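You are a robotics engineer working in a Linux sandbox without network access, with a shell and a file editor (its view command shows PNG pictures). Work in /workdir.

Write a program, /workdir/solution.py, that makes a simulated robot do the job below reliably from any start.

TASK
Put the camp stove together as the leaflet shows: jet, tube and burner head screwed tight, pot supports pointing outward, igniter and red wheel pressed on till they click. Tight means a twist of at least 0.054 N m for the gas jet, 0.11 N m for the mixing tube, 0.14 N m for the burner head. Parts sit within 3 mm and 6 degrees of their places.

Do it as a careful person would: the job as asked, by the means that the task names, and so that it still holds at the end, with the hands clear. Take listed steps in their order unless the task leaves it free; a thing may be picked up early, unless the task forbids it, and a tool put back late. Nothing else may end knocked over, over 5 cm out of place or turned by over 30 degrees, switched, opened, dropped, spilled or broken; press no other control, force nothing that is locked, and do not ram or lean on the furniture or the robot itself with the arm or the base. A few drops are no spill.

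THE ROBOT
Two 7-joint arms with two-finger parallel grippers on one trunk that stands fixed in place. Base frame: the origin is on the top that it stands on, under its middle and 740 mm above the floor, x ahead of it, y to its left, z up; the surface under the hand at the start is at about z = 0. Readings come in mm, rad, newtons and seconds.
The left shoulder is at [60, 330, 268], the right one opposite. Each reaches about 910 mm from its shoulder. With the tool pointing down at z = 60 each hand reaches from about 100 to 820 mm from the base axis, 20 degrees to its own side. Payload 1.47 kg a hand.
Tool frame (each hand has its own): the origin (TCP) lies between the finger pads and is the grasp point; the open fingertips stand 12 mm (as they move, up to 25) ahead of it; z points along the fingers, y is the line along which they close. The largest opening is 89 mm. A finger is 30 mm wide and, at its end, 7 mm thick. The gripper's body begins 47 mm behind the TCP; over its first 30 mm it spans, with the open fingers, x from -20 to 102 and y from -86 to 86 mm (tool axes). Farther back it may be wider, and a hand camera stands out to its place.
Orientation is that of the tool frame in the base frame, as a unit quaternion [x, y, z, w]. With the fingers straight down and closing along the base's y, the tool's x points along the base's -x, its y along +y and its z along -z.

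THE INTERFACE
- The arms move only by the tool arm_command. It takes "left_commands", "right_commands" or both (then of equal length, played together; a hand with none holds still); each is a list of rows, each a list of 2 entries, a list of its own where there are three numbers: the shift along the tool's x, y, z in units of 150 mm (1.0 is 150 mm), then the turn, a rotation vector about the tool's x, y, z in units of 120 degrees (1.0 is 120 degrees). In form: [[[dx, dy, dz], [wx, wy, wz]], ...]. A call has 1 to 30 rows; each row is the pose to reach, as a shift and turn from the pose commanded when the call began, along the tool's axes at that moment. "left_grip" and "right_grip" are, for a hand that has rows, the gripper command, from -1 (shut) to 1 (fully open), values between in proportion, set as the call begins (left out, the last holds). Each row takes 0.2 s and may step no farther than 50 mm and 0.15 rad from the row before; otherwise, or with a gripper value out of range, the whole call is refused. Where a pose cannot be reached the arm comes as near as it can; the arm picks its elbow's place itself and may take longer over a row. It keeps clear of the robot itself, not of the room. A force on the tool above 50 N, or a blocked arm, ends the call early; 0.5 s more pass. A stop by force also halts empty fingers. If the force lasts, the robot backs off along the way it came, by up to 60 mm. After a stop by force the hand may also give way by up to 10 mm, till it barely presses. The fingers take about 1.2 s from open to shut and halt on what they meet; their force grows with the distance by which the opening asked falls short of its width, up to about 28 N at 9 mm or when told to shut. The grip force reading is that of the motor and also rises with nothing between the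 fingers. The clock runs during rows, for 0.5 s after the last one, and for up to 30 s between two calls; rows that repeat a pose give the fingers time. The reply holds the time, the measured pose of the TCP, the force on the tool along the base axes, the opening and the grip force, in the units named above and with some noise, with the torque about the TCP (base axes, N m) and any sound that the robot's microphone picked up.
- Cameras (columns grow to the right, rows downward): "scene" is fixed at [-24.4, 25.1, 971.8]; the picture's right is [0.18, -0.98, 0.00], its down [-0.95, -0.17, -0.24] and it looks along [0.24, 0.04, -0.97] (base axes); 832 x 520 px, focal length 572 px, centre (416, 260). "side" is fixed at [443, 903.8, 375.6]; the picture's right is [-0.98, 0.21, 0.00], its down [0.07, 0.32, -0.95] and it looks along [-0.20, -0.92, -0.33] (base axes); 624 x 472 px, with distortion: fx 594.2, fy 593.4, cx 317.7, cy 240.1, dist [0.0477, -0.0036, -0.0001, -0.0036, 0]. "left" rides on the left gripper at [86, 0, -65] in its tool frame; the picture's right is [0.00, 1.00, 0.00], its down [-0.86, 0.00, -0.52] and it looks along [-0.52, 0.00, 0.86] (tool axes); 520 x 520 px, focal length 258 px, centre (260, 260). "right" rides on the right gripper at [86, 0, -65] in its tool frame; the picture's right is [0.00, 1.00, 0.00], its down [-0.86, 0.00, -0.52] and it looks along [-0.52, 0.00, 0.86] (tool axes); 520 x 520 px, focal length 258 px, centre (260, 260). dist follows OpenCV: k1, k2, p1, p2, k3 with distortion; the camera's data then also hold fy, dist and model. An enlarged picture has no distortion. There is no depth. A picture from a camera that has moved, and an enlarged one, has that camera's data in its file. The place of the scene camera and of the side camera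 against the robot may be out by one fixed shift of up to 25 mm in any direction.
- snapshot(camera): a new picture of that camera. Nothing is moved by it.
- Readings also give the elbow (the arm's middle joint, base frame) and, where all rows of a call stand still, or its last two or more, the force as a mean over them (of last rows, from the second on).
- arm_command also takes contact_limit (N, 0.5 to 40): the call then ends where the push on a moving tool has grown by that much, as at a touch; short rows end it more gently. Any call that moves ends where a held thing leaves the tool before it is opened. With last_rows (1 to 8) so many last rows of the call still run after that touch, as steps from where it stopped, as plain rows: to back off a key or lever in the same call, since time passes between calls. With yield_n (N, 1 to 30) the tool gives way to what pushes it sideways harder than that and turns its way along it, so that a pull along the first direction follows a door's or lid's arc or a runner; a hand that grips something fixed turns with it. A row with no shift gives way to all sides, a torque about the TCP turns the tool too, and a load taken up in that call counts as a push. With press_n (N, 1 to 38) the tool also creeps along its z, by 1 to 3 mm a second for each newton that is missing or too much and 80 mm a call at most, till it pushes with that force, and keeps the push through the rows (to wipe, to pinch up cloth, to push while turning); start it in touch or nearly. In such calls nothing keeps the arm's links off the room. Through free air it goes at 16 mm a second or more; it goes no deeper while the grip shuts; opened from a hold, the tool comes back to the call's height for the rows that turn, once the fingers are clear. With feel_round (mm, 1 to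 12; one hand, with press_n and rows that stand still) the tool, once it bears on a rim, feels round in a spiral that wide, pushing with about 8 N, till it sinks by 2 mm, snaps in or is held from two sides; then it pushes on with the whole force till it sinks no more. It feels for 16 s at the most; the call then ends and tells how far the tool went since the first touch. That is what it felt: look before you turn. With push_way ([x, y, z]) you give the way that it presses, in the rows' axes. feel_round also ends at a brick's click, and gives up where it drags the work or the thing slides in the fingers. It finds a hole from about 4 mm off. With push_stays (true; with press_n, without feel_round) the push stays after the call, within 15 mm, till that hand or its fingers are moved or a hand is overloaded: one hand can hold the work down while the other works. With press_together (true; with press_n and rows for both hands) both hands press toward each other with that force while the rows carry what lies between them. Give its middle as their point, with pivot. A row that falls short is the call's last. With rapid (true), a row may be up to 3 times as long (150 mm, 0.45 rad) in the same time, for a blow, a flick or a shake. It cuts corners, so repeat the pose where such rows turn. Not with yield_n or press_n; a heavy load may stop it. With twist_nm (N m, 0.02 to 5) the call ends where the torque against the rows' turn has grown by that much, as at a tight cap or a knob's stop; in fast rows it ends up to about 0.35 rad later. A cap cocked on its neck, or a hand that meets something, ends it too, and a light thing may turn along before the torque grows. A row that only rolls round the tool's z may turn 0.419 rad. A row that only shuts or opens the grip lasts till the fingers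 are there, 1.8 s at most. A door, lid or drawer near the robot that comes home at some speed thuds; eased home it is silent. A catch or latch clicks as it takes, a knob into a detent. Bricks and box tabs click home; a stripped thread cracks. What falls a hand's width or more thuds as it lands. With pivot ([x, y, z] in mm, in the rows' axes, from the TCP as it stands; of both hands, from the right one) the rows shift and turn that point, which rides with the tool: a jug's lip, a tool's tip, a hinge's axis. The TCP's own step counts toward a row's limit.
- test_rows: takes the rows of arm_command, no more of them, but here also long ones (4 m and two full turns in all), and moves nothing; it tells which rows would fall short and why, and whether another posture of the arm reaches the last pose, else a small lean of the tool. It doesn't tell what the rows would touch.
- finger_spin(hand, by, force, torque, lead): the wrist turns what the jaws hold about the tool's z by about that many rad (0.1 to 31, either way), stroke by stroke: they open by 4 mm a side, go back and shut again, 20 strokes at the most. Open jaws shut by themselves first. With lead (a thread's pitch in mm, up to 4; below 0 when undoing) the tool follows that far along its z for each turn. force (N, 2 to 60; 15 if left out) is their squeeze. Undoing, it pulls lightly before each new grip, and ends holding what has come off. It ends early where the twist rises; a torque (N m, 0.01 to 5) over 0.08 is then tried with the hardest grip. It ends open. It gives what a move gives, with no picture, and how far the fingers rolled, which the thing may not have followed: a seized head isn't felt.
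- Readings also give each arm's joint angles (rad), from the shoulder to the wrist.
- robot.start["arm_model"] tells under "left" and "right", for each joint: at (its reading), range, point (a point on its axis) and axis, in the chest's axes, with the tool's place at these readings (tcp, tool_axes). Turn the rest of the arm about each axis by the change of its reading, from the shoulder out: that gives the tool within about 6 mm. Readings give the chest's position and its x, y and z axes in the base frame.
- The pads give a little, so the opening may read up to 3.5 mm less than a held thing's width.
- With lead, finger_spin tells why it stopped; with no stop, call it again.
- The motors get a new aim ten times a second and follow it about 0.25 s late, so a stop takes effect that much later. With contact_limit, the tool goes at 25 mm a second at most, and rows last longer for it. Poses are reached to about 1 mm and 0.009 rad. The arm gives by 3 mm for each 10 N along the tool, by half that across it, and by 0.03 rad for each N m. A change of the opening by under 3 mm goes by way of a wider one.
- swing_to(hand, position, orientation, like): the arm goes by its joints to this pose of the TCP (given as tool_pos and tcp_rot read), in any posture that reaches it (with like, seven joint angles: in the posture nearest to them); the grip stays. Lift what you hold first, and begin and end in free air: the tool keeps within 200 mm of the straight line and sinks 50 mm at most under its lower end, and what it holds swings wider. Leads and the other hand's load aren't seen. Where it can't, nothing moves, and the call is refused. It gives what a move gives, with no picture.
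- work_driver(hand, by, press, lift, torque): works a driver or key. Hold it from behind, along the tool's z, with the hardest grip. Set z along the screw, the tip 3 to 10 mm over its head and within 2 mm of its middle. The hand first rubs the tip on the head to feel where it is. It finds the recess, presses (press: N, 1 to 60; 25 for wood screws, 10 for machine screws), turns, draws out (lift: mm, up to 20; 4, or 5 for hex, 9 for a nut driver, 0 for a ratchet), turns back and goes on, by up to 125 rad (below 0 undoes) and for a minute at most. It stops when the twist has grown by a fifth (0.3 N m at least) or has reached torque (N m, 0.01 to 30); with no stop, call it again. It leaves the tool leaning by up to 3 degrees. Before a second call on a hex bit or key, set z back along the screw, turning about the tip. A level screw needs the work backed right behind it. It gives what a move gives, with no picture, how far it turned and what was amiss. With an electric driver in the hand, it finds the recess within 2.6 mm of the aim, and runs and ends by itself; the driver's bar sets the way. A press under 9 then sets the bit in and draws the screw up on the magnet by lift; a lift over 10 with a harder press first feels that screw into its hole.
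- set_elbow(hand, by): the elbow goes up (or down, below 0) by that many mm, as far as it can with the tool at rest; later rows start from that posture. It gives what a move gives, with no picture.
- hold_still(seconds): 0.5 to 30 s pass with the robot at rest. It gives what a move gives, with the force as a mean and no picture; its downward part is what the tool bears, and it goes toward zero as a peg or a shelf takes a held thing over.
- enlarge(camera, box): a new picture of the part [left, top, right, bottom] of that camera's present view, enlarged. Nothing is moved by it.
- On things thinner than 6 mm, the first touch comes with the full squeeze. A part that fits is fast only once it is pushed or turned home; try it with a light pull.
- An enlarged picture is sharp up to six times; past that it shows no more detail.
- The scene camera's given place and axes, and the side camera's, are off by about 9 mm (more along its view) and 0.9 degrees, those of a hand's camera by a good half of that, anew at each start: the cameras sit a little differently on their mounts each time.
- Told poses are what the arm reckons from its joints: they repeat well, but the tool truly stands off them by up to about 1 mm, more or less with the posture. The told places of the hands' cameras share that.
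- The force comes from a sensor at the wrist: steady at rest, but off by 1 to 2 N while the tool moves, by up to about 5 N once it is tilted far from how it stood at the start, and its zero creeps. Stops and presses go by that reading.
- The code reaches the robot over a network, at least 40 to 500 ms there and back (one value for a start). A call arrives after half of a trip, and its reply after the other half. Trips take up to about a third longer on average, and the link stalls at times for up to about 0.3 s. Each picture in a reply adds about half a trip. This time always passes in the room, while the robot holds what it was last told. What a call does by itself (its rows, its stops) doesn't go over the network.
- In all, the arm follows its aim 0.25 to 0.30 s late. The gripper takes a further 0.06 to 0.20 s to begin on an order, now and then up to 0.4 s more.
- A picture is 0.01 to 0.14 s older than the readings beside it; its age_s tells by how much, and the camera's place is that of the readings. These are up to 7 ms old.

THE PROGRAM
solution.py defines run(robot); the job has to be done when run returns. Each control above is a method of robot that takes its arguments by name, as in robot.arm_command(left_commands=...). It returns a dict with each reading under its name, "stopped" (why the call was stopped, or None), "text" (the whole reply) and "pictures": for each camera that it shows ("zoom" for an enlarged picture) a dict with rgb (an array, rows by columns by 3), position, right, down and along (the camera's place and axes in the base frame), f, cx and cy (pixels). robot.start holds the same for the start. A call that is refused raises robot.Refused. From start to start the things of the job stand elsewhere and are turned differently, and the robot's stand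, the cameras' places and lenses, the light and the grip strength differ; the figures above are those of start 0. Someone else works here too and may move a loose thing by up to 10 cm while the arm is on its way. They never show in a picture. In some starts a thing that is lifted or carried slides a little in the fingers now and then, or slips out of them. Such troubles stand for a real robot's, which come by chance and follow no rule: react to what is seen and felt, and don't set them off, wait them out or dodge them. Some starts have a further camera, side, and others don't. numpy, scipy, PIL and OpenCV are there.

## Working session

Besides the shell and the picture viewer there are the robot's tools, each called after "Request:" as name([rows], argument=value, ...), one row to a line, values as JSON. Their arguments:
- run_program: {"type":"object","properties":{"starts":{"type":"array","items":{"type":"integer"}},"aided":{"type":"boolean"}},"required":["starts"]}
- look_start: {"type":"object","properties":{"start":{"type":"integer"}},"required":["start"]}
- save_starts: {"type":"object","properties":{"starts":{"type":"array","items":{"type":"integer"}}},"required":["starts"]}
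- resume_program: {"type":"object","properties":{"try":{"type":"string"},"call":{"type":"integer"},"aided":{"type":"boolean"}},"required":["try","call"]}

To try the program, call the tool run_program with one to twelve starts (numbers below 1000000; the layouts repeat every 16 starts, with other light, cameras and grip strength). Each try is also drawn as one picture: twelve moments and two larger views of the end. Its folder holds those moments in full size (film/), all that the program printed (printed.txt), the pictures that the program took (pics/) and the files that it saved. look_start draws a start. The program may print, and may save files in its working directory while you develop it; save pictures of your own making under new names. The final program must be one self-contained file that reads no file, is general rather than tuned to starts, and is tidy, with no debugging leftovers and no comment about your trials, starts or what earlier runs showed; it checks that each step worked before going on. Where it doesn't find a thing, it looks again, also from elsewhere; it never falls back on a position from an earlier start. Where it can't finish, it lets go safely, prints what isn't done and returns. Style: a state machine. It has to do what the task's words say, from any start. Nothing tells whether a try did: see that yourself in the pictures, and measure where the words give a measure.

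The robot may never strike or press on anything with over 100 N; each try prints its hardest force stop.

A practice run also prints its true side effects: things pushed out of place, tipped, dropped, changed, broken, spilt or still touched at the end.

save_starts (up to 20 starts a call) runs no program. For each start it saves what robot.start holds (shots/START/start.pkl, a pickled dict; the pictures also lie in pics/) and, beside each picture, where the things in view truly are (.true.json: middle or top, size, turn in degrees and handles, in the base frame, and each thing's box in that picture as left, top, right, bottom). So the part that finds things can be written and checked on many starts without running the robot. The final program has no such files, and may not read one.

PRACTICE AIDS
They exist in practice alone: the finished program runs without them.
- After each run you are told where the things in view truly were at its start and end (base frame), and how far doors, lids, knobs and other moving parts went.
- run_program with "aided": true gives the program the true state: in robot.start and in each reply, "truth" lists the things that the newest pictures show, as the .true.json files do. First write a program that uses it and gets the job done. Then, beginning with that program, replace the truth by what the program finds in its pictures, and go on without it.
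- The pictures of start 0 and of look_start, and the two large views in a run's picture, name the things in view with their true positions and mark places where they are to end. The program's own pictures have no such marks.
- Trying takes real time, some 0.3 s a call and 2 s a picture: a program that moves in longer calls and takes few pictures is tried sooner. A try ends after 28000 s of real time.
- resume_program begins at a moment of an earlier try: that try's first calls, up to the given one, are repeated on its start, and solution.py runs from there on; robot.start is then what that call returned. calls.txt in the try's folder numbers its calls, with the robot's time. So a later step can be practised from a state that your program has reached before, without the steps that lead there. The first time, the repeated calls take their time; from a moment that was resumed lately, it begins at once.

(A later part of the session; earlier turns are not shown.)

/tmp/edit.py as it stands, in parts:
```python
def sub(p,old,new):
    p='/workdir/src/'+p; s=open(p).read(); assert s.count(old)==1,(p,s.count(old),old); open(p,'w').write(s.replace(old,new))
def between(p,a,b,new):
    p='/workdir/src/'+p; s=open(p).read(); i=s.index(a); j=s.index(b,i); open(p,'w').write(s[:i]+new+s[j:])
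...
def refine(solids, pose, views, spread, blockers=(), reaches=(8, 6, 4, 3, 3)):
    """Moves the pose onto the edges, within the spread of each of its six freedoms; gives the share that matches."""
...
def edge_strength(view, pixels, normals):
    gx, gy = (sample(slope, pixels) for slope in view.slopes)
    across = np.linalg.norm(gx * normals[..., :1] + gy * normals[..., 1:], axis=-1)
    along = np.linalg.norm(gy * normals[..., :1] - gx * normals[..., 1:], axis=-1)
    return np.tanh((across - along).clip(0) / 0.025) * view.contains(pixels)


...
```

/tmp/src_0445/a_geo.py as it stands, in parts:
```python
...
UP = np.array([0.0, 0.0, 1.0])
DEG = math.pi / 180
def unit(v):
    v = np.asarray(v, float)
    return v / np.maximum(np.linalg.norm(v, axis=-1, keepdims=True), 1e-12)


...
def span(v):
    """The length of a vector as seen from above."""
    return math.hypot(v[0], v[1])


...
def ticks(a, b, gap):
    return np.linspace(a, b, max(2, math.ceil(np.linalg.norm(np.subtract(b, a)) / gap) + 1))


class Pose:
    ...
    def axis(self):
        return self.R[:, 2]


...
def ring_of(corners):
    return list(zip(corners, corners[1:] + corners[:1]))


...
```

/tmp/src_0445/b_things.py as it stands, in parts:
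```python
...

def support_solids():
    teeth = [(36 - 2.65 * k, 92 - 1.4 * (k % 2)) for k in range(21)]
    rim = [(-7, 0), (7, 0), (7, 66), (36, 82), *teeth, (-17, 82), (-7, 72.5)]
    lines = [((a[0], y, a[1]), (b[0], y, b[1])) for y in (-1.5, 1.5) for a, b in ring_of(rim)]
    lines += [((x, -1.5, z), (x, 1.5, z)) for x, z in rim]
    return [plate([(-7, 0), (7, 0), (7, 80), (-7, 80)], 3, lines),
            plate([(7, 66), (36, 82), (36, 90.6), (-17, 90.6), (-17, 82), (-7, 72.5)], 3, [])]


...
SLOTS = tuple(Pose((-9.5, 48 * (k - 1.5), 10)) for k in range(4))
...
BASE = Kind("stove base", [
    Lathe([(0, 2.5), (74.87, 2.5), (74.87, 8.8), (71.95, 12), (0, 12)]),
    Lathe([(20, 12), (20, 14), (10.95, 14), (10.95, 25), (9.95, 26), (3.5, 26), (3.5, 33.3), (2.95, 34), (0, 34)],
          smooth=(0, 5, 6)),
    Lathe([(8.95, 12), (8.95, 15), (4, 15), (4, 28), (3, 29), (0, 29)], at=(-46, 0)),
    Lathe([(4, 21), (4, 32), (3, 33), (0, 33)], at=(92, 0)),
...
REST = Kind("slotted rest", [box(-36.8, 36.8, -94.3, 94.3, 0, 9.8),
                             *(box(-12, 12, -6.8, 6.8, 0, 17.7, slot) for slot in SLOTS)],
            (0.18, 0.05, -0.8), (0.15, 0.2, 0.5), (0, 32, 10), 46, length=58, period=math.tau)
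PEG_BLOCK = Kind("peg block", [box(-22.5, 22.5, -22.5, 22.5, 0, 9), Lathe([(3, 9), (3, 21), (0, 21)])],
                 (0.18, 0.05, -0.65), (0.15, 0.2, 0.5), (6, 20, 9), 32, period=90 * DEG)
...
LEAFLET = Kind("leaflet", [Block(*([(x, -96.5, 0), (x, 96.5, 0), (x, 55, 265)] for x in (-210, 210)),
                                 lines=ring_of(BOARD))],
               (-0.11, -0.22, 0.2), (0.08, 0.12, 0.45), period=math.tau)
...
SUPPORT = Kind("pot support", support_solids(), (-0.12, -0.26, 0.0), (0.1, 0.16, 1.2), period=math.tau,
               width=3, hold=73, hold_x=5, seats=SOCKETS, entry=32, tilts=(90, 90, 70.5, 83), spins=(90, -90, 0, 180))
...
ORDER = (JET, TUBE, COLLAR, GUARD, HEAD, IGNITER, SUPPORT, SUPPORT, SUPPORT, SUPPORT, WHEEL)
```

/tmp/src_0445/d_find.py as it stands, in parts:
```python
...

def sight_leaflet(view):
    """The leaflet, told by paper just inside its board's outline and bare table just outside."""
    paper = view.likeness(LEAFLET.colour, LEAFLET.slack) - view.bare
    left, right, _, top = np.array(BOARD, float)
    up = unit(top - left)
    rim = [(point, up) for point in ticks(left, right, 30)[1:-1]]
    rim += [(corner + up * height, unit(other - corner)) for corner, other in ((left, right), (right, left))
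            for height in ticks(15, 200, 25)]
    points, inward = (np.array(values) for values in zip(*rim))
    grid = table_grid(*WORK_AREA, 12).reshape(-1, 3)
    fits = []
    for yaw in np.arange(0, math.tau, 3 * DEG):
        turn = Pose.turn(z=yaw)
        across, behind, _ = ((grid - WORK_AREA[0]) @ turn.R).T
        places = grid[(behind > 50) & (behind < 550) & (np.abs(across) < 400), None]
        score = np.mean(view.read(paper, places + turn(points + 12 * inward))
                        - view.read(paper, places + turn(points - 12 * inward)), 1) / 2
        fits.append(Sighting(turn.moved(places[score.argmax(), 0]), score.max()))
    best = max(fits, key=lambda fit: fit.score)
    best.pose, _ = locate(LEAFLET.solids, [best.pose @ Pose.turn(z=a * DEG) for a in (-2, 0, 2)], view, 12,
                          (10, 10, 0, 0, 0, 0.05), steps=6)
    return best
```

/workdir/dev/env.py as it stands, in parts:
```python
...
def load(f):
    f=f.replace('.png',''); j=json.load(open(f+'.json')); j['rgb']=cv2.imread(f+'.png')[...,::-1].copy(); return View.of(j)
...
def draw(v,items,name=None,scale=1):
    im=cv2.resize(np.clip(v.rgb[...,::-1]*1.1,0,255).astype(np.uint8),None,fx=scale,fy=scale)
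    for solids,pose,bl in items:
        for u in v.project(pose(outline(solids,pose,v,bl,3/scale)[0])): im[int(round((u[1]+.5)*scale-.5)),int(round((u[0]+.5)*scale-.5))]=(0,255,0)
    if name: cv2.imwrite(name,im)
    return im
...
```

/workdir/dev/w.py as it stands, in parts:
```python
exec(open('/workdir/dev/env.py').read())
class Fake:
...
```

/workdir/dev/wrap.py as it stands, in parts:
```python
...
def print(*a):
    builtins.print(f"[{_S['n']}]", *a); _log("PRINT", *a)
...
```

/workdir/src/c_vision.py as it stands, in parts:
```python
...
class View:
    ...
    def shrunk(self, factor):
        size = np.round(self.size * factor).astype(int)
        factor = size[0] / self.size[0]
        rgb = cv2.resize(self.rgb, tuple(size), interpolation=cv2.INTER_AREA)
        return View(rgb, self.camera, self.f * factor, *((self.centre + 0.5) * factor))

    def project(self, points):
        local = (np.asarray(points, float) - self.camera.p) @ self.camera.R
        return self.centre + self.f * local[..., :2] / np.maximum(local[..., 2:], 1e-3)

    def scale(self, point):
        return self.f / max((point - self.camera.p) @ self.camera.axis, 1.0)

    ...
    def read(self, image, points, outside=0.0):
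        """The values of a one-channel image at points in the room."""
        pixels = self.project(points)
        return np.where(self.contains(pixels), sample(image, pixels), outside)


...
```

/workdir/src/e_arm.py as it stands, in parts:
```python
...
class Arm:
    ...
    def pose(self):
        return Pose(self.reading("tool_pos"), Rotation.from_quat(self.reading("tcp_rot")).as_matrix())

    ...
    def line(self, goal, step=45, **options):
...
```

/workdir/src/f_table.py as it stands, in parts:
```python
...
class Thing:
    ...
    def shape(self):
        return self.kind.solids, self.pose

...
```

Request:
run_program(starts=[37,38,44,32,35,40,33,43,53,54,60,57], aided=true)

```text
start 37: the program ran to its end; ended at 67 s after 48 calls; force stops 0; side effects: none; picture: runs/029_start37/film.png
truly, at the start (base frame, mm): stove base middle [275.0, 138.0, 17.0], turned -91.0 degrees; air collar middle [415.0, 386.0, 9.0], turned -81.0 degrees; wind guard middle [240.0, 397.0, 7.0], turned 121.0 degrees; pot support middle [216.0, -139.0, 56.0], turned -83.0 degrees; pot support middle [264.0, -133.0, 56.0], turned -83.0 degrees; pot support middle [312.0, -127.0, 56.0], turned -83.0 degrees; pot support middle [359.0, -121.0, 56.0], turned -83.0 degrees; gas jet middle [325.0, -38.0, 8.0], turned 74.0 degrees; mixing tube middle [469.0, 447.0, 29.0], turned 151.0 degrees; burner head middle [425.0, 89.0, 16.0], turned 153.0 degrees; igniter middle [235.0, 281.0, 31.0], turned 47.0 degrees; valve wheel middle [421.0, 28.0, 9.0], turned 13.0 degrees; slotted rest middle [288.0, -129.0, 14.0], turned -83.0 degrees; peg block middle [340.0, 12.0, 11.0], turned -90.0 degrees; leaflet middle [631.0, 255.0, 133.0], turned -84.0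 degrees
truly, at the end (base frame, mm): stove base middle [275.0, 138.0, 17.0], turned -91.0 degrees; air collar middle [415.0, 386.0, 9.0], turned -81.0 degrees; wind guard middle [240.0, 397.0, 7.0], turned 121.0 degrees; pot support middle [219.0, -126.0, 28.0], turned -83.0 degrees; pot support middle [264.0, -133.0, 56.0], turned -83.0 degrees; pot support middle [311.0, -127.0, 56.0], turned -83.0 degrees; pot support middle [359.0, -121.0, 56.0], turned -83.0 degrees; gas jet middle [325.0, -38.0, 8.0], turned 74.0 degrees; mixing tube middle [469.0, 447.0, 29.0], turned 151.0 degrees; burner head middle [425.0, 89.0, 16.0], turned 153.0 degrees; igniter middle [235.0, 281.0, 31.0], turned 47.0 degrees; valve wheel middle [421.0, 28.0, 9.0], turned 13.0 degrees; slotted rest middle [288.0, -129.0, 14.0], turned -83.0 degrees; peg block middle [340.0, 12.0, 11.0], turned -90.0 degrees

start 38: the program ran to its end; ended at 62 s after 46 calls; force stops 0; side effects: none; picture: runs/029_start38/film.png
truly, at the start (base frame, mm): stove base middle [363.0, -268.0, 17.0], turned -52.0 degrees; air collar middle [367.0, -45.0, 9.0], turned -114.0 degrees; wind guard middle [99.0, -183.0, 7.0], turned -101.0 degrees; pot support middle [433.0, -550.0, 56.0], turned -46.0 degrees; pot support middle [467.0, -517.0, 56.0], turned -46.0 degrees; pot support middle [502.0, -483.0, 56.0], turned -46.0 degrees; pot support middle [536.0, -450.0, 56.0], turned -46.0 degrees; gas jet middle [231.0, -312.0, 8.0], turned -99.0 degrees; mixing tube middle [494.0, -194.0, 29.0], turned -94.0 degrees; burner head middle [251.0, -141.0, 16.0], turned 111.0 degrees; igniter middle [396.0, -434.0, 31.0], turned 138.0 degrees; valve wheel middle [597.0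, -244.0, 9.0], turned -7.0 degrees; leaflet middle [630.0, -34.0, 133.0], turned -47.0 degrees; slotted rest middle [484.0, -499.0, 14.0], turned -46.0 degrees; peg block middle [515.0, -317.0, 11.0], turned -45.0 degrees
truly, at the end (base frame, mm): stove base middle [363.0, -268.0, 17.0], turned -52.0 degrees; air collar middle [367.0, -45.0, 9.0], turned -114.0 degrees; wind guard middle [99.0, -183.0, 7.0], turned -101.0 degrees; pot support middle [432.0, -545.0, 29.0], turned -46.0 degrees; pot support middle [466.0, -518.0, 56.0], turned -46.0 degrees; pot support middle [501.0, -484.0, 56.0], turned -46.0 degrees; pot support middle [535.0, -450.0, 56.0], turned -46.0 degrees; gas jet middle [231.0, -312.0, 8.0], turned -99.0 degrees; mixing tube middle [494.0, -194.0, 29.0], turned -94.0 degrees; burner head middle [251.0, -141.0, 16.0], turned 111.0 degrees; igniter middle [396.0, -434.0, 31.0], turned 138.0 degrees; valve wheel middle [597.0, -244.0, 9.0], turned -7.0 degrees; slotted rest middle [483.0, -500.0, 14.0], turned -46.0 degrees; peg block middle [515.0, -317.0, 11.0], turned -45.0 degrees

start 44: the program ran to its end; ended at 79 s after 48 calls; force stops 0; side effects: none; picture: runs/029_start44/film.png
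truly, at the start (base frame, mm): stove base middle [266.0, 71.0, 17.0], turned 102.0 degrees; air collar middle [171.0, 294.0, 9.0], turned 93.0 degrees; wind guard middle [213.0, 224.0, 7.0], turned -171.0 degrees; pot support middle [317.0, -192.0, 56.0], turned -111.0 degrees; pot support middle [362.0, -209.0, 56.0], turned -111.0 degrees; pot support middle [407.0, -226.0, 56.0], turned -111.0 degrees; pot support middle [452.0, -243.0, 56.0], turned -111.0 degrees; gas jet middle [411.0, 67.0, 8.0], turned -59.0 degrees; mixing tube middle [491.0, 72.0, 29.0], turned 37.0 degrees; burner head middle [344.0, 259.0, 16.0], turned -88.0 degrees; igniter middle [132.0, -99.0, 31.0], turned 94.0 degrees; valve wheel middle [403.0, -99.0, 9.0], turned -47.0 degrees; slotted rest middle [385.0, -216.0, 14.0], turned -111.0 degrees; peg block middle [340.0, -88.0, 11.0], turned -90.0 degrees; leaflet middle [645.0, 98.0, 133.0], turned -84.0 degrees
truly, at the end (base frame, mm): stove base middle [266.0, 71.0, 17.0], turned 102.0 degrees; air collar middle [171.0, 294.0, 9.0], turned 93.0 degrees; wind guard middle [213.0, 224.0, 7.0], turned -171.0 degrees; pot support middle [317.0, -192.0, 56.0], turned -111.0 degrees; pot support middle [362.0, -209.0, 56.0], turned -111.0 degrees; pot support middle [407.0, -226.0, 56.0], turned -111.0 degrees; pot support middle [437.0, -242.0, 18.0], turned -110.0 degrees; gas jet middle [411.0, 67.0, 8.0], turned -59.0 degrees; mixing tube middle [491.0, 72.0, 29.0], turned 37.0 degrees; burner head middle [344.0, 259.0, 16.0], turned -88.0 degrees; igniter middle [132.0, -99.0, 31.0], turned 94.0 degrees; valve wheel middle [403.0, -99.0, 9.0], turned -47.0 degrees; slotted rest middle [385.0, -217.0, 14.0], turned -111.0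 degrees; peg block middle [340.0, -88.0, 11.0], turned -90.0 degrees; leaflet middle [645.0, 98.0, 133.0], turned -84.0 degrees

start 32: the program ran to its end; ended at 71 s after 46 calls; force stops 0; side effects: none; picture: runs/029_start32/film.png
truly, at the start (base frame, mm): stove base middle [238.0, 104.0, 17.0], turned 110.0 degrees; air collar middle [398.0, 201.0, 9.0], turned 167.0 degrees; wind guard middle [486.0, 376.0, 7.0], turned 162.0 degrees; pot support middle [191.0, -145.0, 56.0], turned -85.0 degrees; pot support middle [238.0, -141.0, 56.0], turned -85.0 degrees; pot support middle [286.0, -137.0, 56.0], turned -85.0 degrees; pot support middle [334.0, -133.0, 56.0], turned -85.0 degrees; gas jet middle [187.0, 388.0, 8.0], turned 4.0 degrees; mixing tube middle [250.0, 377.0, 29.0], turned 30.0 degrees; burner head middle [429.0, 125.0, 16.0], turned 153.0 degrees; igniter middle [118.0, -155.0, 31.0], turned -125.0 degrees; valve wheel middle [253.0, 267.0, 9.0], turned -25.0 degrees; slotted rest middle [262.0, -138.0, 14.0], turned -85.0 degrees; peg block middle [340.0, -38.0, 11.0], turned -90.0 degrees; leaflet middle [603.0, 104.0, 133.0], turned -85.0 degrees
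truly, at the end (base frame, mm): stove base middle [238.0, 104.0, 17.0], turned 110.0 degrees; air collar middle [398.0, 201.0, 9.0], turned 167.0 degrees; wind guard middle [486.0, 376.0, 7.0], turned 162.0 degrees; pot support middle [248.0, -150.0, 12.0], turned 60.0 degrees; pot support middle [240.0, -142.0, 56.0], turned -83.0 degrees; pot support middle [286.0, -137.0, 56.0], turned -85.0 degrees; pot support middle [334.0, -133.0, 56.0], turned -85.0 degrees; gas jet middle [187.0, 388.0, 8.0], turned 4.0 degrees; mixing tube middle [250.0, 377.0, 29.0], turned 30.0 degrees; burner head middle [429.0, 125.0, 16.0], turned 153.0 degrees; igniter middle [118.0, -155.0, 31.0], turned -125.0 degrees; valve wheel middle [253.0, 267.0, 9.0], turned -25.0 degrees; slotted rest middle [262.0, -138.0, 14.0], turned -85.0 degrees; peg block middle [340.0, -38.0, 11.0], turned -90.0 degrees; leaflet middle [603.0, 104.0, 133.0], turned -85.0 degrees

start 35: the program ran to its end; ended at 83 s after 46 calls; force stops 0; side effects: none; picture: runs/029_start35/film.png
truly, at the start (base frame, mm): stove base middle [272.0, 40.0, 17.0], turned -88.0 degrees; air collar middle [330.0, 370.0, 9.0], turned 167.0 degrees; wind guard middle [21.0, 175.0, 7.0], turned 58.0 degrees; pot support middle [71.0, -146.0, 56.0], turned -105.0 degrees; pot support middle [117.0, -159.0, 56.0], turned -105.0 degrees; pot support middle [164.0, -171.0, 56.0], turned -105.0 degrees; pot support middle [210.0, -183.0, 56.0], turned -105.0 degrees; gas jet middle [214.0, 269.0, 8.0], turned 154.0 degrees; mixing tube middle [252.0, 350.0, 29.0], turned -128.0 degrees; burner head middle [235.0, 207.0, 16.0], turned 94.0 degrees; igniter middle [141.0, 129.0, 31.0],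 turned 3.0 degrees; valve wheel middle [177.0, -277.0, 9.0], turned -66.0 degrees; leaflet middle [549.0, 96.0, 133.0], turned -87.0 degrees; peg block middle [290.0, -88.0, 11.0], turned -90.0 degrees; slotted rest middle [141.0, -164.0, 14.0], turned -105.0 degrees
truly, at the end (base frame, mm): stove base middle [272.0, 40.0, 17.0], turned -88.0 degrees; air collar middle [330.0, 370.0, 9.0], turned 167.0 degrees; wind guard middle [21.0, 175.0, 7.0], turned 58.0 degrees; pot support middle [90.0, -180.0, 14.0], turned -20.0 degrees; pot support middle [119.0, -160.0, 56.0], turned -105.0 degrees; pot support middle [163.0, -171.0, 56.0], turned -105.0 degrees; pot support middle [210.0, -183.0, 56.0], turned -105.0 degrees; gas jet middle [214.0, 269.0, 8.0], turned 154.0 degrees; mixing tube middle [252.0, 350.0, 29.0], turned -128.0 degrees; burner head middle [235.0, 207.0, 16.0], turned 94.0 degrees; igniter middle [141.0, 129.0, 31.0], turned 3.0 degrees; valve wheel middle [177.0, -277.0, 9.0], turned -66.0 degrees; slotted rest middle [141.0, -164.0, 14.0], turned -105.0 degrees; peg block middle [290.0, -88.0, 11.0], turned -90.0 degrees

start 40: the program ran to its end; ended at 67 s after 46 calls; force stops 0; side effects: none; picture: runs/029_start40/film.png
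truly, at the start (base frame, mm): stove base middle [308.0, 76.0, 17.0], turned -107.0 degrees; air collar middle [417.0, 269.0, 9.0], turned -57.0 degrees; wind guard middle [286.0, 406.0, 7.0], turned -92.0 degrees; pot support middle [143.0, -201.0, 56.0], turned -80.0 degrees; pot support middle [191.0, -192.0, 56.0], turned -80.0 degrees; pot support middle [238.0, -184.0, 56.0], turned -80.0 degrees; pot support middle [285.0, -176.0, 56.0], turned -80.0 degrees; gas jet middle [249.0, -53.0, 8.0], turned -162.0 degrees; mixing tube middle [125.0, 235.0, 29.0], turned 33.0 degrees; burner head middle [323.0, 220.0, 16.0], turned -146.0 degrees; igniter middle [443.0, -86.0, 31.0], turned -2.0 degrees; valve wheel middle [406.0, -182.0, 9.0], turned 57.0 degrees; leaflet middle [599.0, 131.0, 133.0], turned -88.0 degrees; peg block middle [340.0, -88.0, 11.0], turned -90.0 degrees; slotted rest middle [214.0, -187.0, 14.0], turned -80.0 degrees
truly, at the end (base frame, mm): stove base middle [308.0, 76.0, 17.0], turned -107.0 degrees; air collar middle [417.0, 269.0, 9.0], turned -57.0 degrees; wind guard middle [286.0, 406.0, 7.0], turned -92.0 degrees; pot support middle [146.0, -201.0, 56.0], turned -81.0 degrees; pot support middle [191.0, -193.0, 56.0], turned -80.0 degrees; pot support middle [238.0, -184.0, 56.0], turned -80.0 degrees; pot support middle [285.0, -176.0, 56.0], turned -80.0 degrees; gas jet middle [249.0, -53.0, 8.0], turned -162.0 degrees; mixing tube middle [125.0, 235.0, 29.0], turned 33.0 degrees; burner head middle [323.0, 220.0, 16.0], turned -146.0 degrees; igniter middle [443.0, -86.0, 31.0], turned -2.0 degrees; valve wheel middle [406.0, -182.0, 9.0], turned 57.0 degrees; slotted rest middle [214.0, -187.0, 14.0], turned -80.0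 degrees; peg block middle [340.0, -88.0, 11.0], turned -90.0 degrees

start 33: the program ran to its end; ended at 76 s after 46 calls; force stops 0; side effects: none; picture: runs/029_start33/film.png
truly, at the start (base frame, mm): stove base middle [214.0, 46.0, 17.0], turned 58.0 degrees; air collar middle [164.0, 346.0, 9.0], turned 165.0 degrees; wind guard middle [388.0, 345.0, 7.0], turned -116.0 degrees; pot support middle [225.0, -242.0, 56.0], turned -90.0 degrees; pot support middle [273.0, -242.0, 56.0], turned -90.0 degrees; pot support middle [321.0, -242.0, 56.0], turned -90.0 degrees; pot support middle [369.0, -243.0, 56.0], turned -90.0 degrees; gas jet middle [357.0, -153.0, 8.0], turned -10.0 degrees; mixing tube middle [404.0, 236.0, 29.0], turned 153.0 degrees; burner head middle [387.0, 137.0, 16.0], turned -47.0 degrees; igniter middle [388.0, 33.0, 31.0], turned 169.0 degrees; valve wheel middle [91.0, -179.0, 9.0], turned -173.0 degrees; leaflet middle [572.0, -41.0, 133.0], turned -79.0 degrees; slotted rest middle [297.0, -241.0, 14.0], turned -90.0 degrees; peg block middle [290.0, -138.0, 11.0], turned -90.0 degrees
truly, at the end (base frame, mm): stove base middle [214.0, 46.0, 17.0], turned 58.0 degrees; air collar middle [164.0, 346.0, 9.0], turned 165.0 degrees; wind guard middle [388.0, 345.0, 7.0], turned -116.0 degrees; pot support middle [225.0, -247.0, 63.0], turned -90.0 degrees; pot support middle [273.0, -242.0, 56.0], turned -90.0 degrees; pot support middle [321.0, -242.0, 56.0], turned -90.0 degrees; pot support middle [369.0, -243.0, 56.0], turned -90.0 degrees; gas jet middle [357.0, -153.0, 8.0], turned -10.0 degrees; mixing tube middle [404.0, 236.0, 29.0], turned 153.0 degrees; burner head middle [387.0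, 137.0, 16.0], turned -47.0 degrees; igniter middle [388.0, 33.0, 31.0], turned 169.0 degrees; valve wheel middle [91.0, -179.0, 9.0], turned -173.0 degrees; slotted rest middle [297.0, -241.0, 14.0], turned -90.0 degrees; peg block middle [290.0, -138.0, 11.0], turned -90.0 degrees; leaflet middle [572.0, -41.0, 133.0], turned -79.0 degrees

start 43: the program ran to its end; ended at 68 s after 47 calls; force stops 0; side effects: none; picture: runs/029_start43/film.png
truly, at the start (base frame, mm): stove base middle [247.0, 104.0, 17.0], turned -84.0 degrees; air collar middle [356.0, 280.0, 9.0], turned 101.0 degrees; wind guard middle [417.0, 389.0, 7.0], turned -80.0 degrees; pot support middle [196.0, -122.0, 56.0], turned -95.0 degrees; pot support middle [244.0, -127.0, 56.0], turned -95.0 degrees; pot support middle [291.0, -131.0, 56.0], turned -95.0 degrees; pot support middle [339.0, -136.0, 56.0], turned -95.0 degrees; gas jet middle [182.0, 277.0, 8.0], turned 161.0 degrees; mixing tube middle [195.0, 406.0, 29.0], turned -144.0 degrees; burner head middle [241.0, 265.0, 16.0], turned -160.0 degrees; igniter middle [431.0, -10.0, 31.0], turned 174.0 degrees; valve wheel middle [416.0, -264.0, 9.0], turned -57.0 degrees; peg block middle [340.0, -38.0, 11.0], turned -90.0 degrees; leaflet middle [604.0, -20.0, 133.0], turned -85.0 degrees; slotted rest middle [268.0, -128.0, 14.0], turned -95.0 degrees
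truly, at the end (base frame, mm): stove base middle [247.0, 104.0, 17.0], turned -84.0 degrees; air collar middle [356.0, 280.0, 9.0], turned 101.0 degrees; wind guard middle [417.0, 389.0, 7.0], turned -80.0 degrees; pot support middle [195.0, -128.0, 26.0], turned -96.0 degrees; pot support middle [243.0, -127.0, 56.0], turned -95.0 degrees; pot support middle [291.0, -131.0, 56.0], turned -95.0 degrees; pot support middle [339.0, -136.0, 56.0], turned -95.0 degrees; gas jet middle [182.0, 277.0, 8.0], turned 161.0 degrees; mixing tube middle [195.0, 406.0, 29.0], turned -144.0 degrees; burner head middle [241.0, 265.0, 16.0], turned -160.0 degrees; igniter middle [431.0, -10.0, 31.0], turned 174.0 degrees; valve wheel middle [416.0, -264.0, 9.0], turned -57.0 degrees; slotted rest middle [267.0, -128.0, 14.0], turned -95.0 degrees; peg block middle [340.0, -38.0, 11.0], turned -90.0 degrees; leaflet middle [604.0, -20.0, 133.0], turned -85.0 degrees

start 53: the program ran to its end; ended at 64 s after 47 calls; force stops 0; side effects: none; picture: runs/029_start53/film.png
truly, at the start (base frame, mm): stove base middle [275.0, 138.0, 17.0], turned -91.0 degrees; air collar middle [415.0, 386.0, 9.0], turned -81.0 degrees; wind guard middle [240.0, 397.0, 7.0], turned 121.0 degrees; pot support middle [216.0, -139.0, 56.0], turned -83.0 degrees; pot support middle [264.0, -133.0, 56.0], turned -83.0 degrees; pot support middle [312.0, -127.0, 56.0], turned -83.0 degrees; pot support middle [359.0, -121.0, 56.0], turned -83.0 degrees; gas jet middle [325.0, -38.0, 8.0], turned 74.0 degrees; mixing tube middle [469.0, 447.0, 29.0], turned 151.0 degrees; burner head middle [425.0, 89.0, 16.0], turned 153.0 degrees; igniter middle [235.0, 281.0, 31.0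], turned 47.0 degrees; valve wheel middle [421.0, 28.0, 9.0], turned 13.0 degrees; leaflet middle [631.0, 255.0, 133.0], turned -84.0 degrees; slotted rest middle [288.0, -129.0, 14.0], turned -83.0 degrees; peg block middle [340.0, 12.0, 11.0], turned -90.0 degrees
truly, at the end (base frame, mm): stove base middle [275.0, 138.0, 17.0], turned -91.0 degrees; air collar middle [415.0, 386.0, 9.0], turned -81.0 degrees; wind guard middle [240.0, 397.0, 7.0], turned 121.0 degrees; pot support middle [201.0, -211.0, 7.0], turned -174.0 degrees; pot support middle [266.0, -134.0, 56.0], turned -83.0 degrees; pot support middle [312.0, -127.0, 56.0], turned -83.0 degrees; pot support middle [359.0, -121.0, 56.0], turned -83.0 degrees; gas jet middle [325.0, -38.0, 8.0], turned 74.0 degrees; mixing tube middle [469.0, 447.0, 29.0], turned 151.0 degrees; burner head middle [425.0, 89.0, 16.0], turned 153.0 degrees; igniter middle [235.0, 281.0, 31.0], turned 47.0 degrees; valve wheel middle [421.0, 28.0, 9.0], turned 13.0 degrees; slotted rest middle [288.0, -129.0, 14.0], turned -83.0 degrees; peg block middle [340.0, 12.0, 11.0], turned -90.0 degrees

start 54: the program ran to its end; ended at 61 s after 46 calls; force stops 0; side effects: none; picture: runs/029_start54/film.png
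truly, at the start (base frame, mm): stove base middle [363.0, -268.0, 17.0], turned -52.0 degrees; air collar middle [367.0, -45.0, 9.0], turned -114.0 degrees; wind guard middle [99.0, -183.0, 7.0], turned -101.0 degrees; pot support middle [433.0, -550.0, 56.0], turned -46.0 degrees; pot support middle [467.0, -517.0, 56.0], turned -46.0 degrees; pot support middle [502.0, -483.0, 56.0], turned -46.0 degrees; pot support middle [536.0, -450.0, 56.0], turned -46.0 degrees; gas jet middle [231.0, -312.0, 8.0], turned -99.0 degrees; mixing tube middle [494.0, -194.0, 29.0], turned -94.0 degrees; burner head middle [251.0, -141.0, 16.0], turned 111.0 degrees; igniter middle [396.0, -434.0, 31.0], turned 138.0 degrees; valve wheel middle [597.0, -244.0, 9.0], turned -7.0 degrees; leaflet middle [630.0, -34.0, 133.0], turned -47.0 degrees; slotted rest middle [484.0, -499.0, 14.0], turned -46.0 degrees; peg block middle [515.0, -317.0, 11.0], turned -45.0 degrees
truly, at the end (base frame, mm): stove base middle [363.0, -268.0, 17.0], turned -52.0 degrees; air collar middle [367.0, -45.0, 9.0], turned -114.0 degrees; wind guard middle [99.0, -183.0, 7.0], turned -101.0 degrees; pot support middle [433.0, -526.0, 12.0], turned -121.0 degrees; pot support middle [467.0, -517.0, 56.0], turned -46.0 degrees; pot support middle [501.0, -484.0, 56.0], turned -46.0 degrees; pot support middle [535.0, -450.0, 56.0], turned -46.0 degrees; gas jet middle [231.0, -312.0, 8.0], turned -99.0 degrees; mixing tube middle [494.0, -194.0, 29.0], turned -94.0 degrees; burner head middle [251.0, -141.0, 16.0], turned 111.0 degrees; igniter middle [396.0, -434.0, 31.0], turned 138.0 degrees; valve wheel middle [597.0, -244.0, 9.0], turned -7.0 degrees; slotted rest middle [483.0, -500.0,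 14.0], turned -46.0 degrees; peg block middle [515.0, -317.0, 11.0], turned -45.0 degrees

start 60: the program ran to its end; ended at 61 s after 47 calls; force stops 0; side effects: none; picture: runs/029_start60/film.png
truly, at the start (base frame, mm): stove base middle [266.0, 71.0, 17.0], turned 102.0 degrees; air collar middle [171.0, 294.0, 9.0], turned 93.0 degrees; wind guard middle [213.0, 224.0, 7.0], turned -171.0 degrees; pot support middle [317.0, -192.0, 56.0], turned -111.0 degrees; pot support middle [362.0, -209.0, 56.0], turned -111.0 degrees; pot support middle [407.0, -226.0, 56.0], turned -111.0 degrees; pot support middle [452.0, -243.0, 56.0], turned -111.0 degrees; gas jet middle [411.0, 67.0, 8.0], turned -59.0 degrees; mixing tube middle [491.0, 72.0, 29.0], turned 37.0 degrees; burner head middle [344.0, 259.0, 16.0], turned -88.0 degrees; igniter middle [132.0, -99.0, 31.0], turned 94.0 degrees; valve wheel middle [403.0, -99.0, 9.0], turned -47.0 degrees; slotted rest middle [385.0, -216.0, 14.0], turned -111.0 degrees; peg block middle [340.0, -88.0, 11.0], turned -90.0 degrees; leaflet middle [645.0, 98.0, 133.0], turned -84.0 degrees
truly, at the end (base frame, mm): stove base middle [266.0, 71.0, 17.0], turned 102.0 degrees; air collar middle [171.0, 294.0, 9.0], turned 93.0 degrees; wind guard middle [213.0, 224.0, 7.0], turned -171.0 degrees; pot support middle [317.0, -192.0, 56.0], turned -111.0 degrees; pot support middle [362.0, -209.0, 56.0], turned -111.0 degrees; pot support middle [407.0, -226.0, 56.0], turned -111.0 degrees; pot support middle [452.0, -244.0, 56.0], turned -112.0 degrees; gas jet middle [411.0, 67.0, 8.0], turned -59.0 degrees; mixing tube middle [491.0, 72.0, 29.0], turned 37.0 degrees; burner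 head middle [344.0, 259.0, 16.0], turned -88.0 degrees; igniter middle [132.0, -99.0, 31.0], turned 94.0 degrees; valve wheel middle [403.0, -99.0, 9.0], turned -47.0 degrees; slotted rest middle [385.0, -217.0, 14.0], turned -111.0 degrees; peg block middle [340.0, -88.0, 11.0], turned -90.0 degrees; leaflet middle [645.0, 98.0, 133.0], turned -84.0 degrees

start 57: the program ran to its end; ended at 72 s after 47 calls; force stops 0; side effects: none; picture: runs/029_start57/film.png
truly, at the start (base frame, mm): stove base middle [248.0, 156.0, 17.0], turned 91.0 degrees; air collar middle [322.0, 285.0, 9.0], turned 90.0 degrees; wind guard middle [229.0, 403.0, 7.0], turned 153.0 degrees; pot support middle [191.0, -124.0, 56.0], turned -87.0 degrees; pot support middle [239.0, -122.0, 56.0], turned -87.0 degrees; pot support middle [287.0, -119.0, 56.0], turned -87.0 degrees; pot support middle [335.0, -117.0, 56.0], turned -87.0 degrees; gas jet middle [264.0, 305.0, 8.0], turned 30.0 degrees; mixing tube middle [316.0, 419.0, 29.0], turned -170.0 degrees; burner head middle [235.0, 10.0, 16.0], turned 20.0 degrees; igniter middle [179.0, 50.0, 31.0], turned -32.0 degrees; valve wheel middle [420.0, 131.0, 9.0], turned -32.0 degrees; slotted rest middle [263.0, -119.0, 14.0], turned -87.0 degrees; peg block middle [340.0, 12.0, 11.0], turned -90.0 degrees; leaflet middle [622.0, 78.0, 133.0], turned -101.0 degrees
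truly, at the end (base frame, mm): stove base middle [248.0, 156.0, 17.0], turned 91.0 degrees; air collar middle [322.0, 285.0, 9.0], turned 90.0 degrees; wind guard middle [229.0, 403.0, 7.0], turned 153.0 degrees; pot support middle [184.0, -166.0, 16.0], turned -12.0 degrees; pot support middle [239.0, -122.0, 56.0], turned -87.0 degrees; pot support middle [287.0, -119.0, 56.0], turned -87.0 degrees; pot support middle [335.0, -117.0, 56.0], turned -87.0 degrees; gas jet middle [264.0, 305.0, 8.0], turned 30.0 degrees; mixing tube middle [316.0, 419.0, 29.0], turned -170.0 degrees; burner head middle [235.0, 10.0, 16.0], turned 20.0 degrees; igniter middle [179.0, 50.0, 31.0], turned -32.0 degrees; valve wheel middle [420.0, 131.0, 9.0], turned -32.0 degrees; slotted rest middle [263.0, -119.0, 14.0], turned -87.0 degrees; peg block middle [340.0, 12.0, 11.0], turned -90.0 degrees
```

```bash
cd /workdir; export OMP_NUM_THREADS=1 OPENBLAS_NUM_THREADS=1; cat /tmp/e.py - > /tmp/edit.py <<'EOF'
between('b_things.py', "def support_solids():", "    lines = [((a[0]", '''SUPPORT_RIM = [(-7, 0), (7, 0), (7, 66), (36, 82), (36, 91.3), (-17, 91.3), (-17, 82), (-7, 72.5)]


def support_solids():
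    teeth = [(36 - 2.65 * k, 92 - 1.4 * (k % 2)) for k in range(21)]
    rim = SUPPORT_RIM[:4] + teeth + SUPPORT_RIM[6:]
''')
sub('d_find.py', "def sight_leaflet(view):", '''def rim_scores(views, turns, middles):
    """How much of a support's rim falls on edges in the views, for each of many guesses at its pose."""
    lines = [ticks((a[0], 0, a[1]), (b[0], 0, b[1]), 9) for a, b in ring_of(SUPPORT_RIM)]
    ends = np.vstack([np.stack([line[:-1], line[1:]], 1) for line in lines]) - SUPPORT.middle
    ends = np.einsum("nij,pej->npei", turns.as_matrix(), ends, optimize=True) + middles[:, None, None]
    scores = 0
    for view in views:
        first, last = np.moveaxis(view.project(ends), 2, 0)
        strength = edge_strength(view, (first + last) / 2, unit(last - first)[..., ::-1] * (1, -1))
        scores += np.sum(np.linalg.norm(last - first, axis=-1) * (strength - 0.25), 1)
    return scores


def fit_support(views, spot, seats, others):
    """The pose and quality of a support that lies or leans any way near a spot, or sticks in one of the seats.

    Many random guesses are scored on coarse pictures, and the best are improved on finer and finer ones.
    """
    random, batch = np.random.default_rng(0), 12000

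    def lying():
        pitch = random.normal(85 * DEG, random.choice([12, 12, 35], batch) * DEG)
        turns = Rotation.from_euler("ZYZ", np.c_[random.uniform(0, math.tau, batch), pitch, random.uniform(0, math.tau, batch)])
        lowest = np.min([turns.apply((x, 0, z) - SUPPORT.middle)[:, 2] for x, z in SUPPORT_RIM], 0)
        return turns, np.c_[random.normal(spot[:2], 17, (batch, 2)), random.uniform(0, 14, batch) - lowest]

    def sticking(seat):
        turns = Rotation.from_matrix(seat.R) * Rotation.from_rotvec(random.normal(0, (0.04, 0.12, 0.03), (1000, 3)))
        return turns, seat.p + turns.apply(SUPPORT.middle) + random.uniform((-2, -2, 0), (2, 2, 16), (1000, 3))

    def scored(turns, middles, coarse):
        taken = np.linalg.norm(middles[:, None] - [pose(SUPPORT.middle) for _, pose in others] + UP * 1e3 * (not others), axis=-1) if others else np.full((len(middles), 1), 99)
        return rim_scores(coarse, turns, middles) * (taken.min(1) > 12)

    guesses = [lying() for _ in range(12)] + [sticking(seat) for seat in seats]
    coarse = [view.shrunk(0.4 / view.scale(spot)) for view in views]
    scores = np.concatenate([scored(*guess, coarse) for guess in guesses])
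    turns, middles = Rotation.concatenate([turns for turns, _ in guesses]), np.vstack([middles for _, middles in guesses])
    for count, grain in ((400, 2.5), (400, 2), (200, 1.6), (100, 1.3), (50, 1), (30, 1)):
        coarse = [view.shrunk(1 / (grain * view.scale(spot))) for view in views]
        parents = np.repeat(np.argsort(-scores)[:count], batch // count)
        steps = random.normal(0, grain, (count, batch // count, 6)) * random.uniform(0, 1.5, (count, batch // count, 1))
        steps[:, 0] = 0
        steps = steps.reshape(-1, 6)
        turns = turns[parents] * Rotation.from_rotvec(steps[:, 3:] * (0.03, 0.03, 0.08))
        middles = middles[parents] + steps[:, :3]
        scores = scored(turns, middles, coarse).reshape(count, -1)
        best = scores.argmax(1) + np.arange(count) * scores.shape[1]
        turns, middles, scores = turns[best], middles[best], scores.max(1)
    poses = [Pose(middle, turn) @ Pose(-SUPPORT.middle) for middle, turn in zip(middles, turns.as_matrix())]
    fits = [refine(SUPPORT.solids, poses[k], views, (3, 3, 3, 0.1, 0.1, 0.2), others) for k in np.argsort(-scores)[:6]]
    return max(fits, key=lambda fit: fit[1])


def sight_leaflet(view):''')
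EOF
python3 /tmp/edit.py
cat > dev/t_study.py <<'EOF'
exec(open('/workdir/dev/env.py').read())
KINDS={k.name:k for k in [BASE,REST,PEG_BLOCK,LEAFLET,*ORDER]}
ims=[]
for s in sys.argv[1:]:
    d=pickle.load(open(f'/workdir/runs/029_start{s}/study.pkl','rb'))
    views=[View(rgb,Pose(p,R),f,cx,cy) for rgb,p,R,f,cx,cy in d['views']]
    th=[(KINDS[t[0]],Pose(t[1],t[2])) for i,t in enumerate(d['things']) if t and i!=d['me']]
    rest=[p for k,p in th if k is REST][0]
    spot=d['point']
    others=[(k.solids,p) for k,p in th if k is not LEAFLET and span(p.p-spot)<150]
    seats=[rest@sl for sl in SLOTS if all(span((rest@sl).p-p.p)>10 for k,p in th if k is SUPPORT)]
    t=time.time(); pose,q=fit_support(views,spot,seats,others); t=time.time()-t
    c=pose(SUPPORT.cloud); mid=(c.min(0)+c.max(0))/2
    tr=min((x for x in d['truth'] if x['name']=='pot support'),key=lambda x:np.linalg.norm(np.array(x['centre'])-spot*(1,1,0)-(0,0,10)))
    print(s,f"q={q:.2f} t={t:.1f} known={d['known']} spot-err={spot-np.array(tr['centre'])} mid-err={pose(SUPPORT.middle)-np.array(tr['centre'])} box-err={mid-np.array(tr['centre'])} pitch={math.degrees(math.asin(pose.axis[2])):.0f} ny={pose.R[2,1]:.2f} low={c[:,2].min():.1f}",flush=True)
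    ims.append(np.hstack([cv2.resize(draw(v,[(SUPPORT.solids,pose,others)]),(260,260),interpolation=cv2.INTER_AREA) for v in views]))
cv2.imwrite(f'/tmp/st_{sys.argv[1]}.png',np.vstack(ims))
EOF
(python3 dev/t_study.py 37 38 44 32 35 40 & python3 dev/t_study.py 33 43 53 54 60 57; wait); python3 -c "
import cv2,numpy as np;cv2.imwrite('/tmp/m.png',np.hstack([cv2.imread('/tmp/st_37.png'),cv2.imread('/tmp/st_33.png')]))"
```

```text
33 q=0.89 t=6.5 known=True spot-err=[-0.56  0.68 -8.04] mid-err=[ 0.04 -0.22 -1.29] box-err=[ 0.04 -5.14  1.26] pitch=80 ny=0.00 low=17.6
37 q=0.92 t=6.8 known=True spot-err=[ -3.52 -19.05  26.96] mid-err=[-1.18 -0.14 -0.37] box-err=[-1.03 -1.28  8.99] pitch=13 ny=0.00 low=10.2
43 q=0.83 t=6.6 known=True spot-err=[-1.04  1.31 28.96] mid-err=[-0.08  0.54 -0.6 ] box-err=[-0.1   0.47 -0.04] pitch=1 ny=-0.00 low=-0.6
38 q=0.54 t=6.9 known=True spot-err=[  3.09 -10.39  25.96] mid-err=[-2.26 -0.68 -0.22] box-err=[-2.08 -1.6   6.33] pitch=9 ny=-0.10 low=8.5
53 q=0.73 t=6.6 known=True spot-err=[ 1.61 -1.05  5.63] mid-err=[0.17 0.41 0.57] box-err=[ 4.69 -0.15  0.52] pitch=-7 ny=-0.99 low=0.3
44 q=0.88 t=6.5 known=True spot-err=[-3.84 -8.18  4.44] mid-err=[-0.03  0.41 -1.05] box-err=[-0.43 -0.68  8.46] pitch=13 ny=-0.00 low=-0.3
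54 q=0.79 t=6.7 known=True spot-err=[ 0.14 -0.03 -0.02] mid-err=[-1.24  0.24 -0.84] box-err=[ 6.06 -4.08 -0.81] pitch=0 ny=-1.00 low=9.6
32 q=0.68 t=6.7 known=True spot-err=[-0.74 -1.33  2.16] mid-err=[-1.01  0.02 -0.31] box-err=[  1.53 -12.47  -0.3 ] pitch=0 ny=1.00 low=10.2
60 q=0.93 t=6.8 known=True spot-err=[-1.59 -2.8  -1.04] mid-err=[-0.11 -0.87 -1.41] box-err=[-0.91 -3.08 -0.58] pitch=87 ny=-0.00 low=9.5
35 q=0.71 t=7.0 known=True spot-err=[ 2.24 28.11  0.36] mid-err=[-0.31  1.07  0.16] box-err=[-13.88  -0.69   0.03] pitch=-15 ny=0.97 low=0.3
57 q=0.75 t=6.7 known=True spot-err=[-0.29  0.55 -3.03] mid-err=[0.1  0.57 0.05] box-err=[-7.88 -0.47 -0.03] pitch=-19 ny=0.95 low=0.0
40 q=0.93 t=6.8 known=True spot-err=[-2.81  0.32 -1.04] mid-err=[-0.44  0.35 -1.17] box-err=[ 0.35 -2.26 -0.07] pitch=84 ny=-0.07 low=9.9
```

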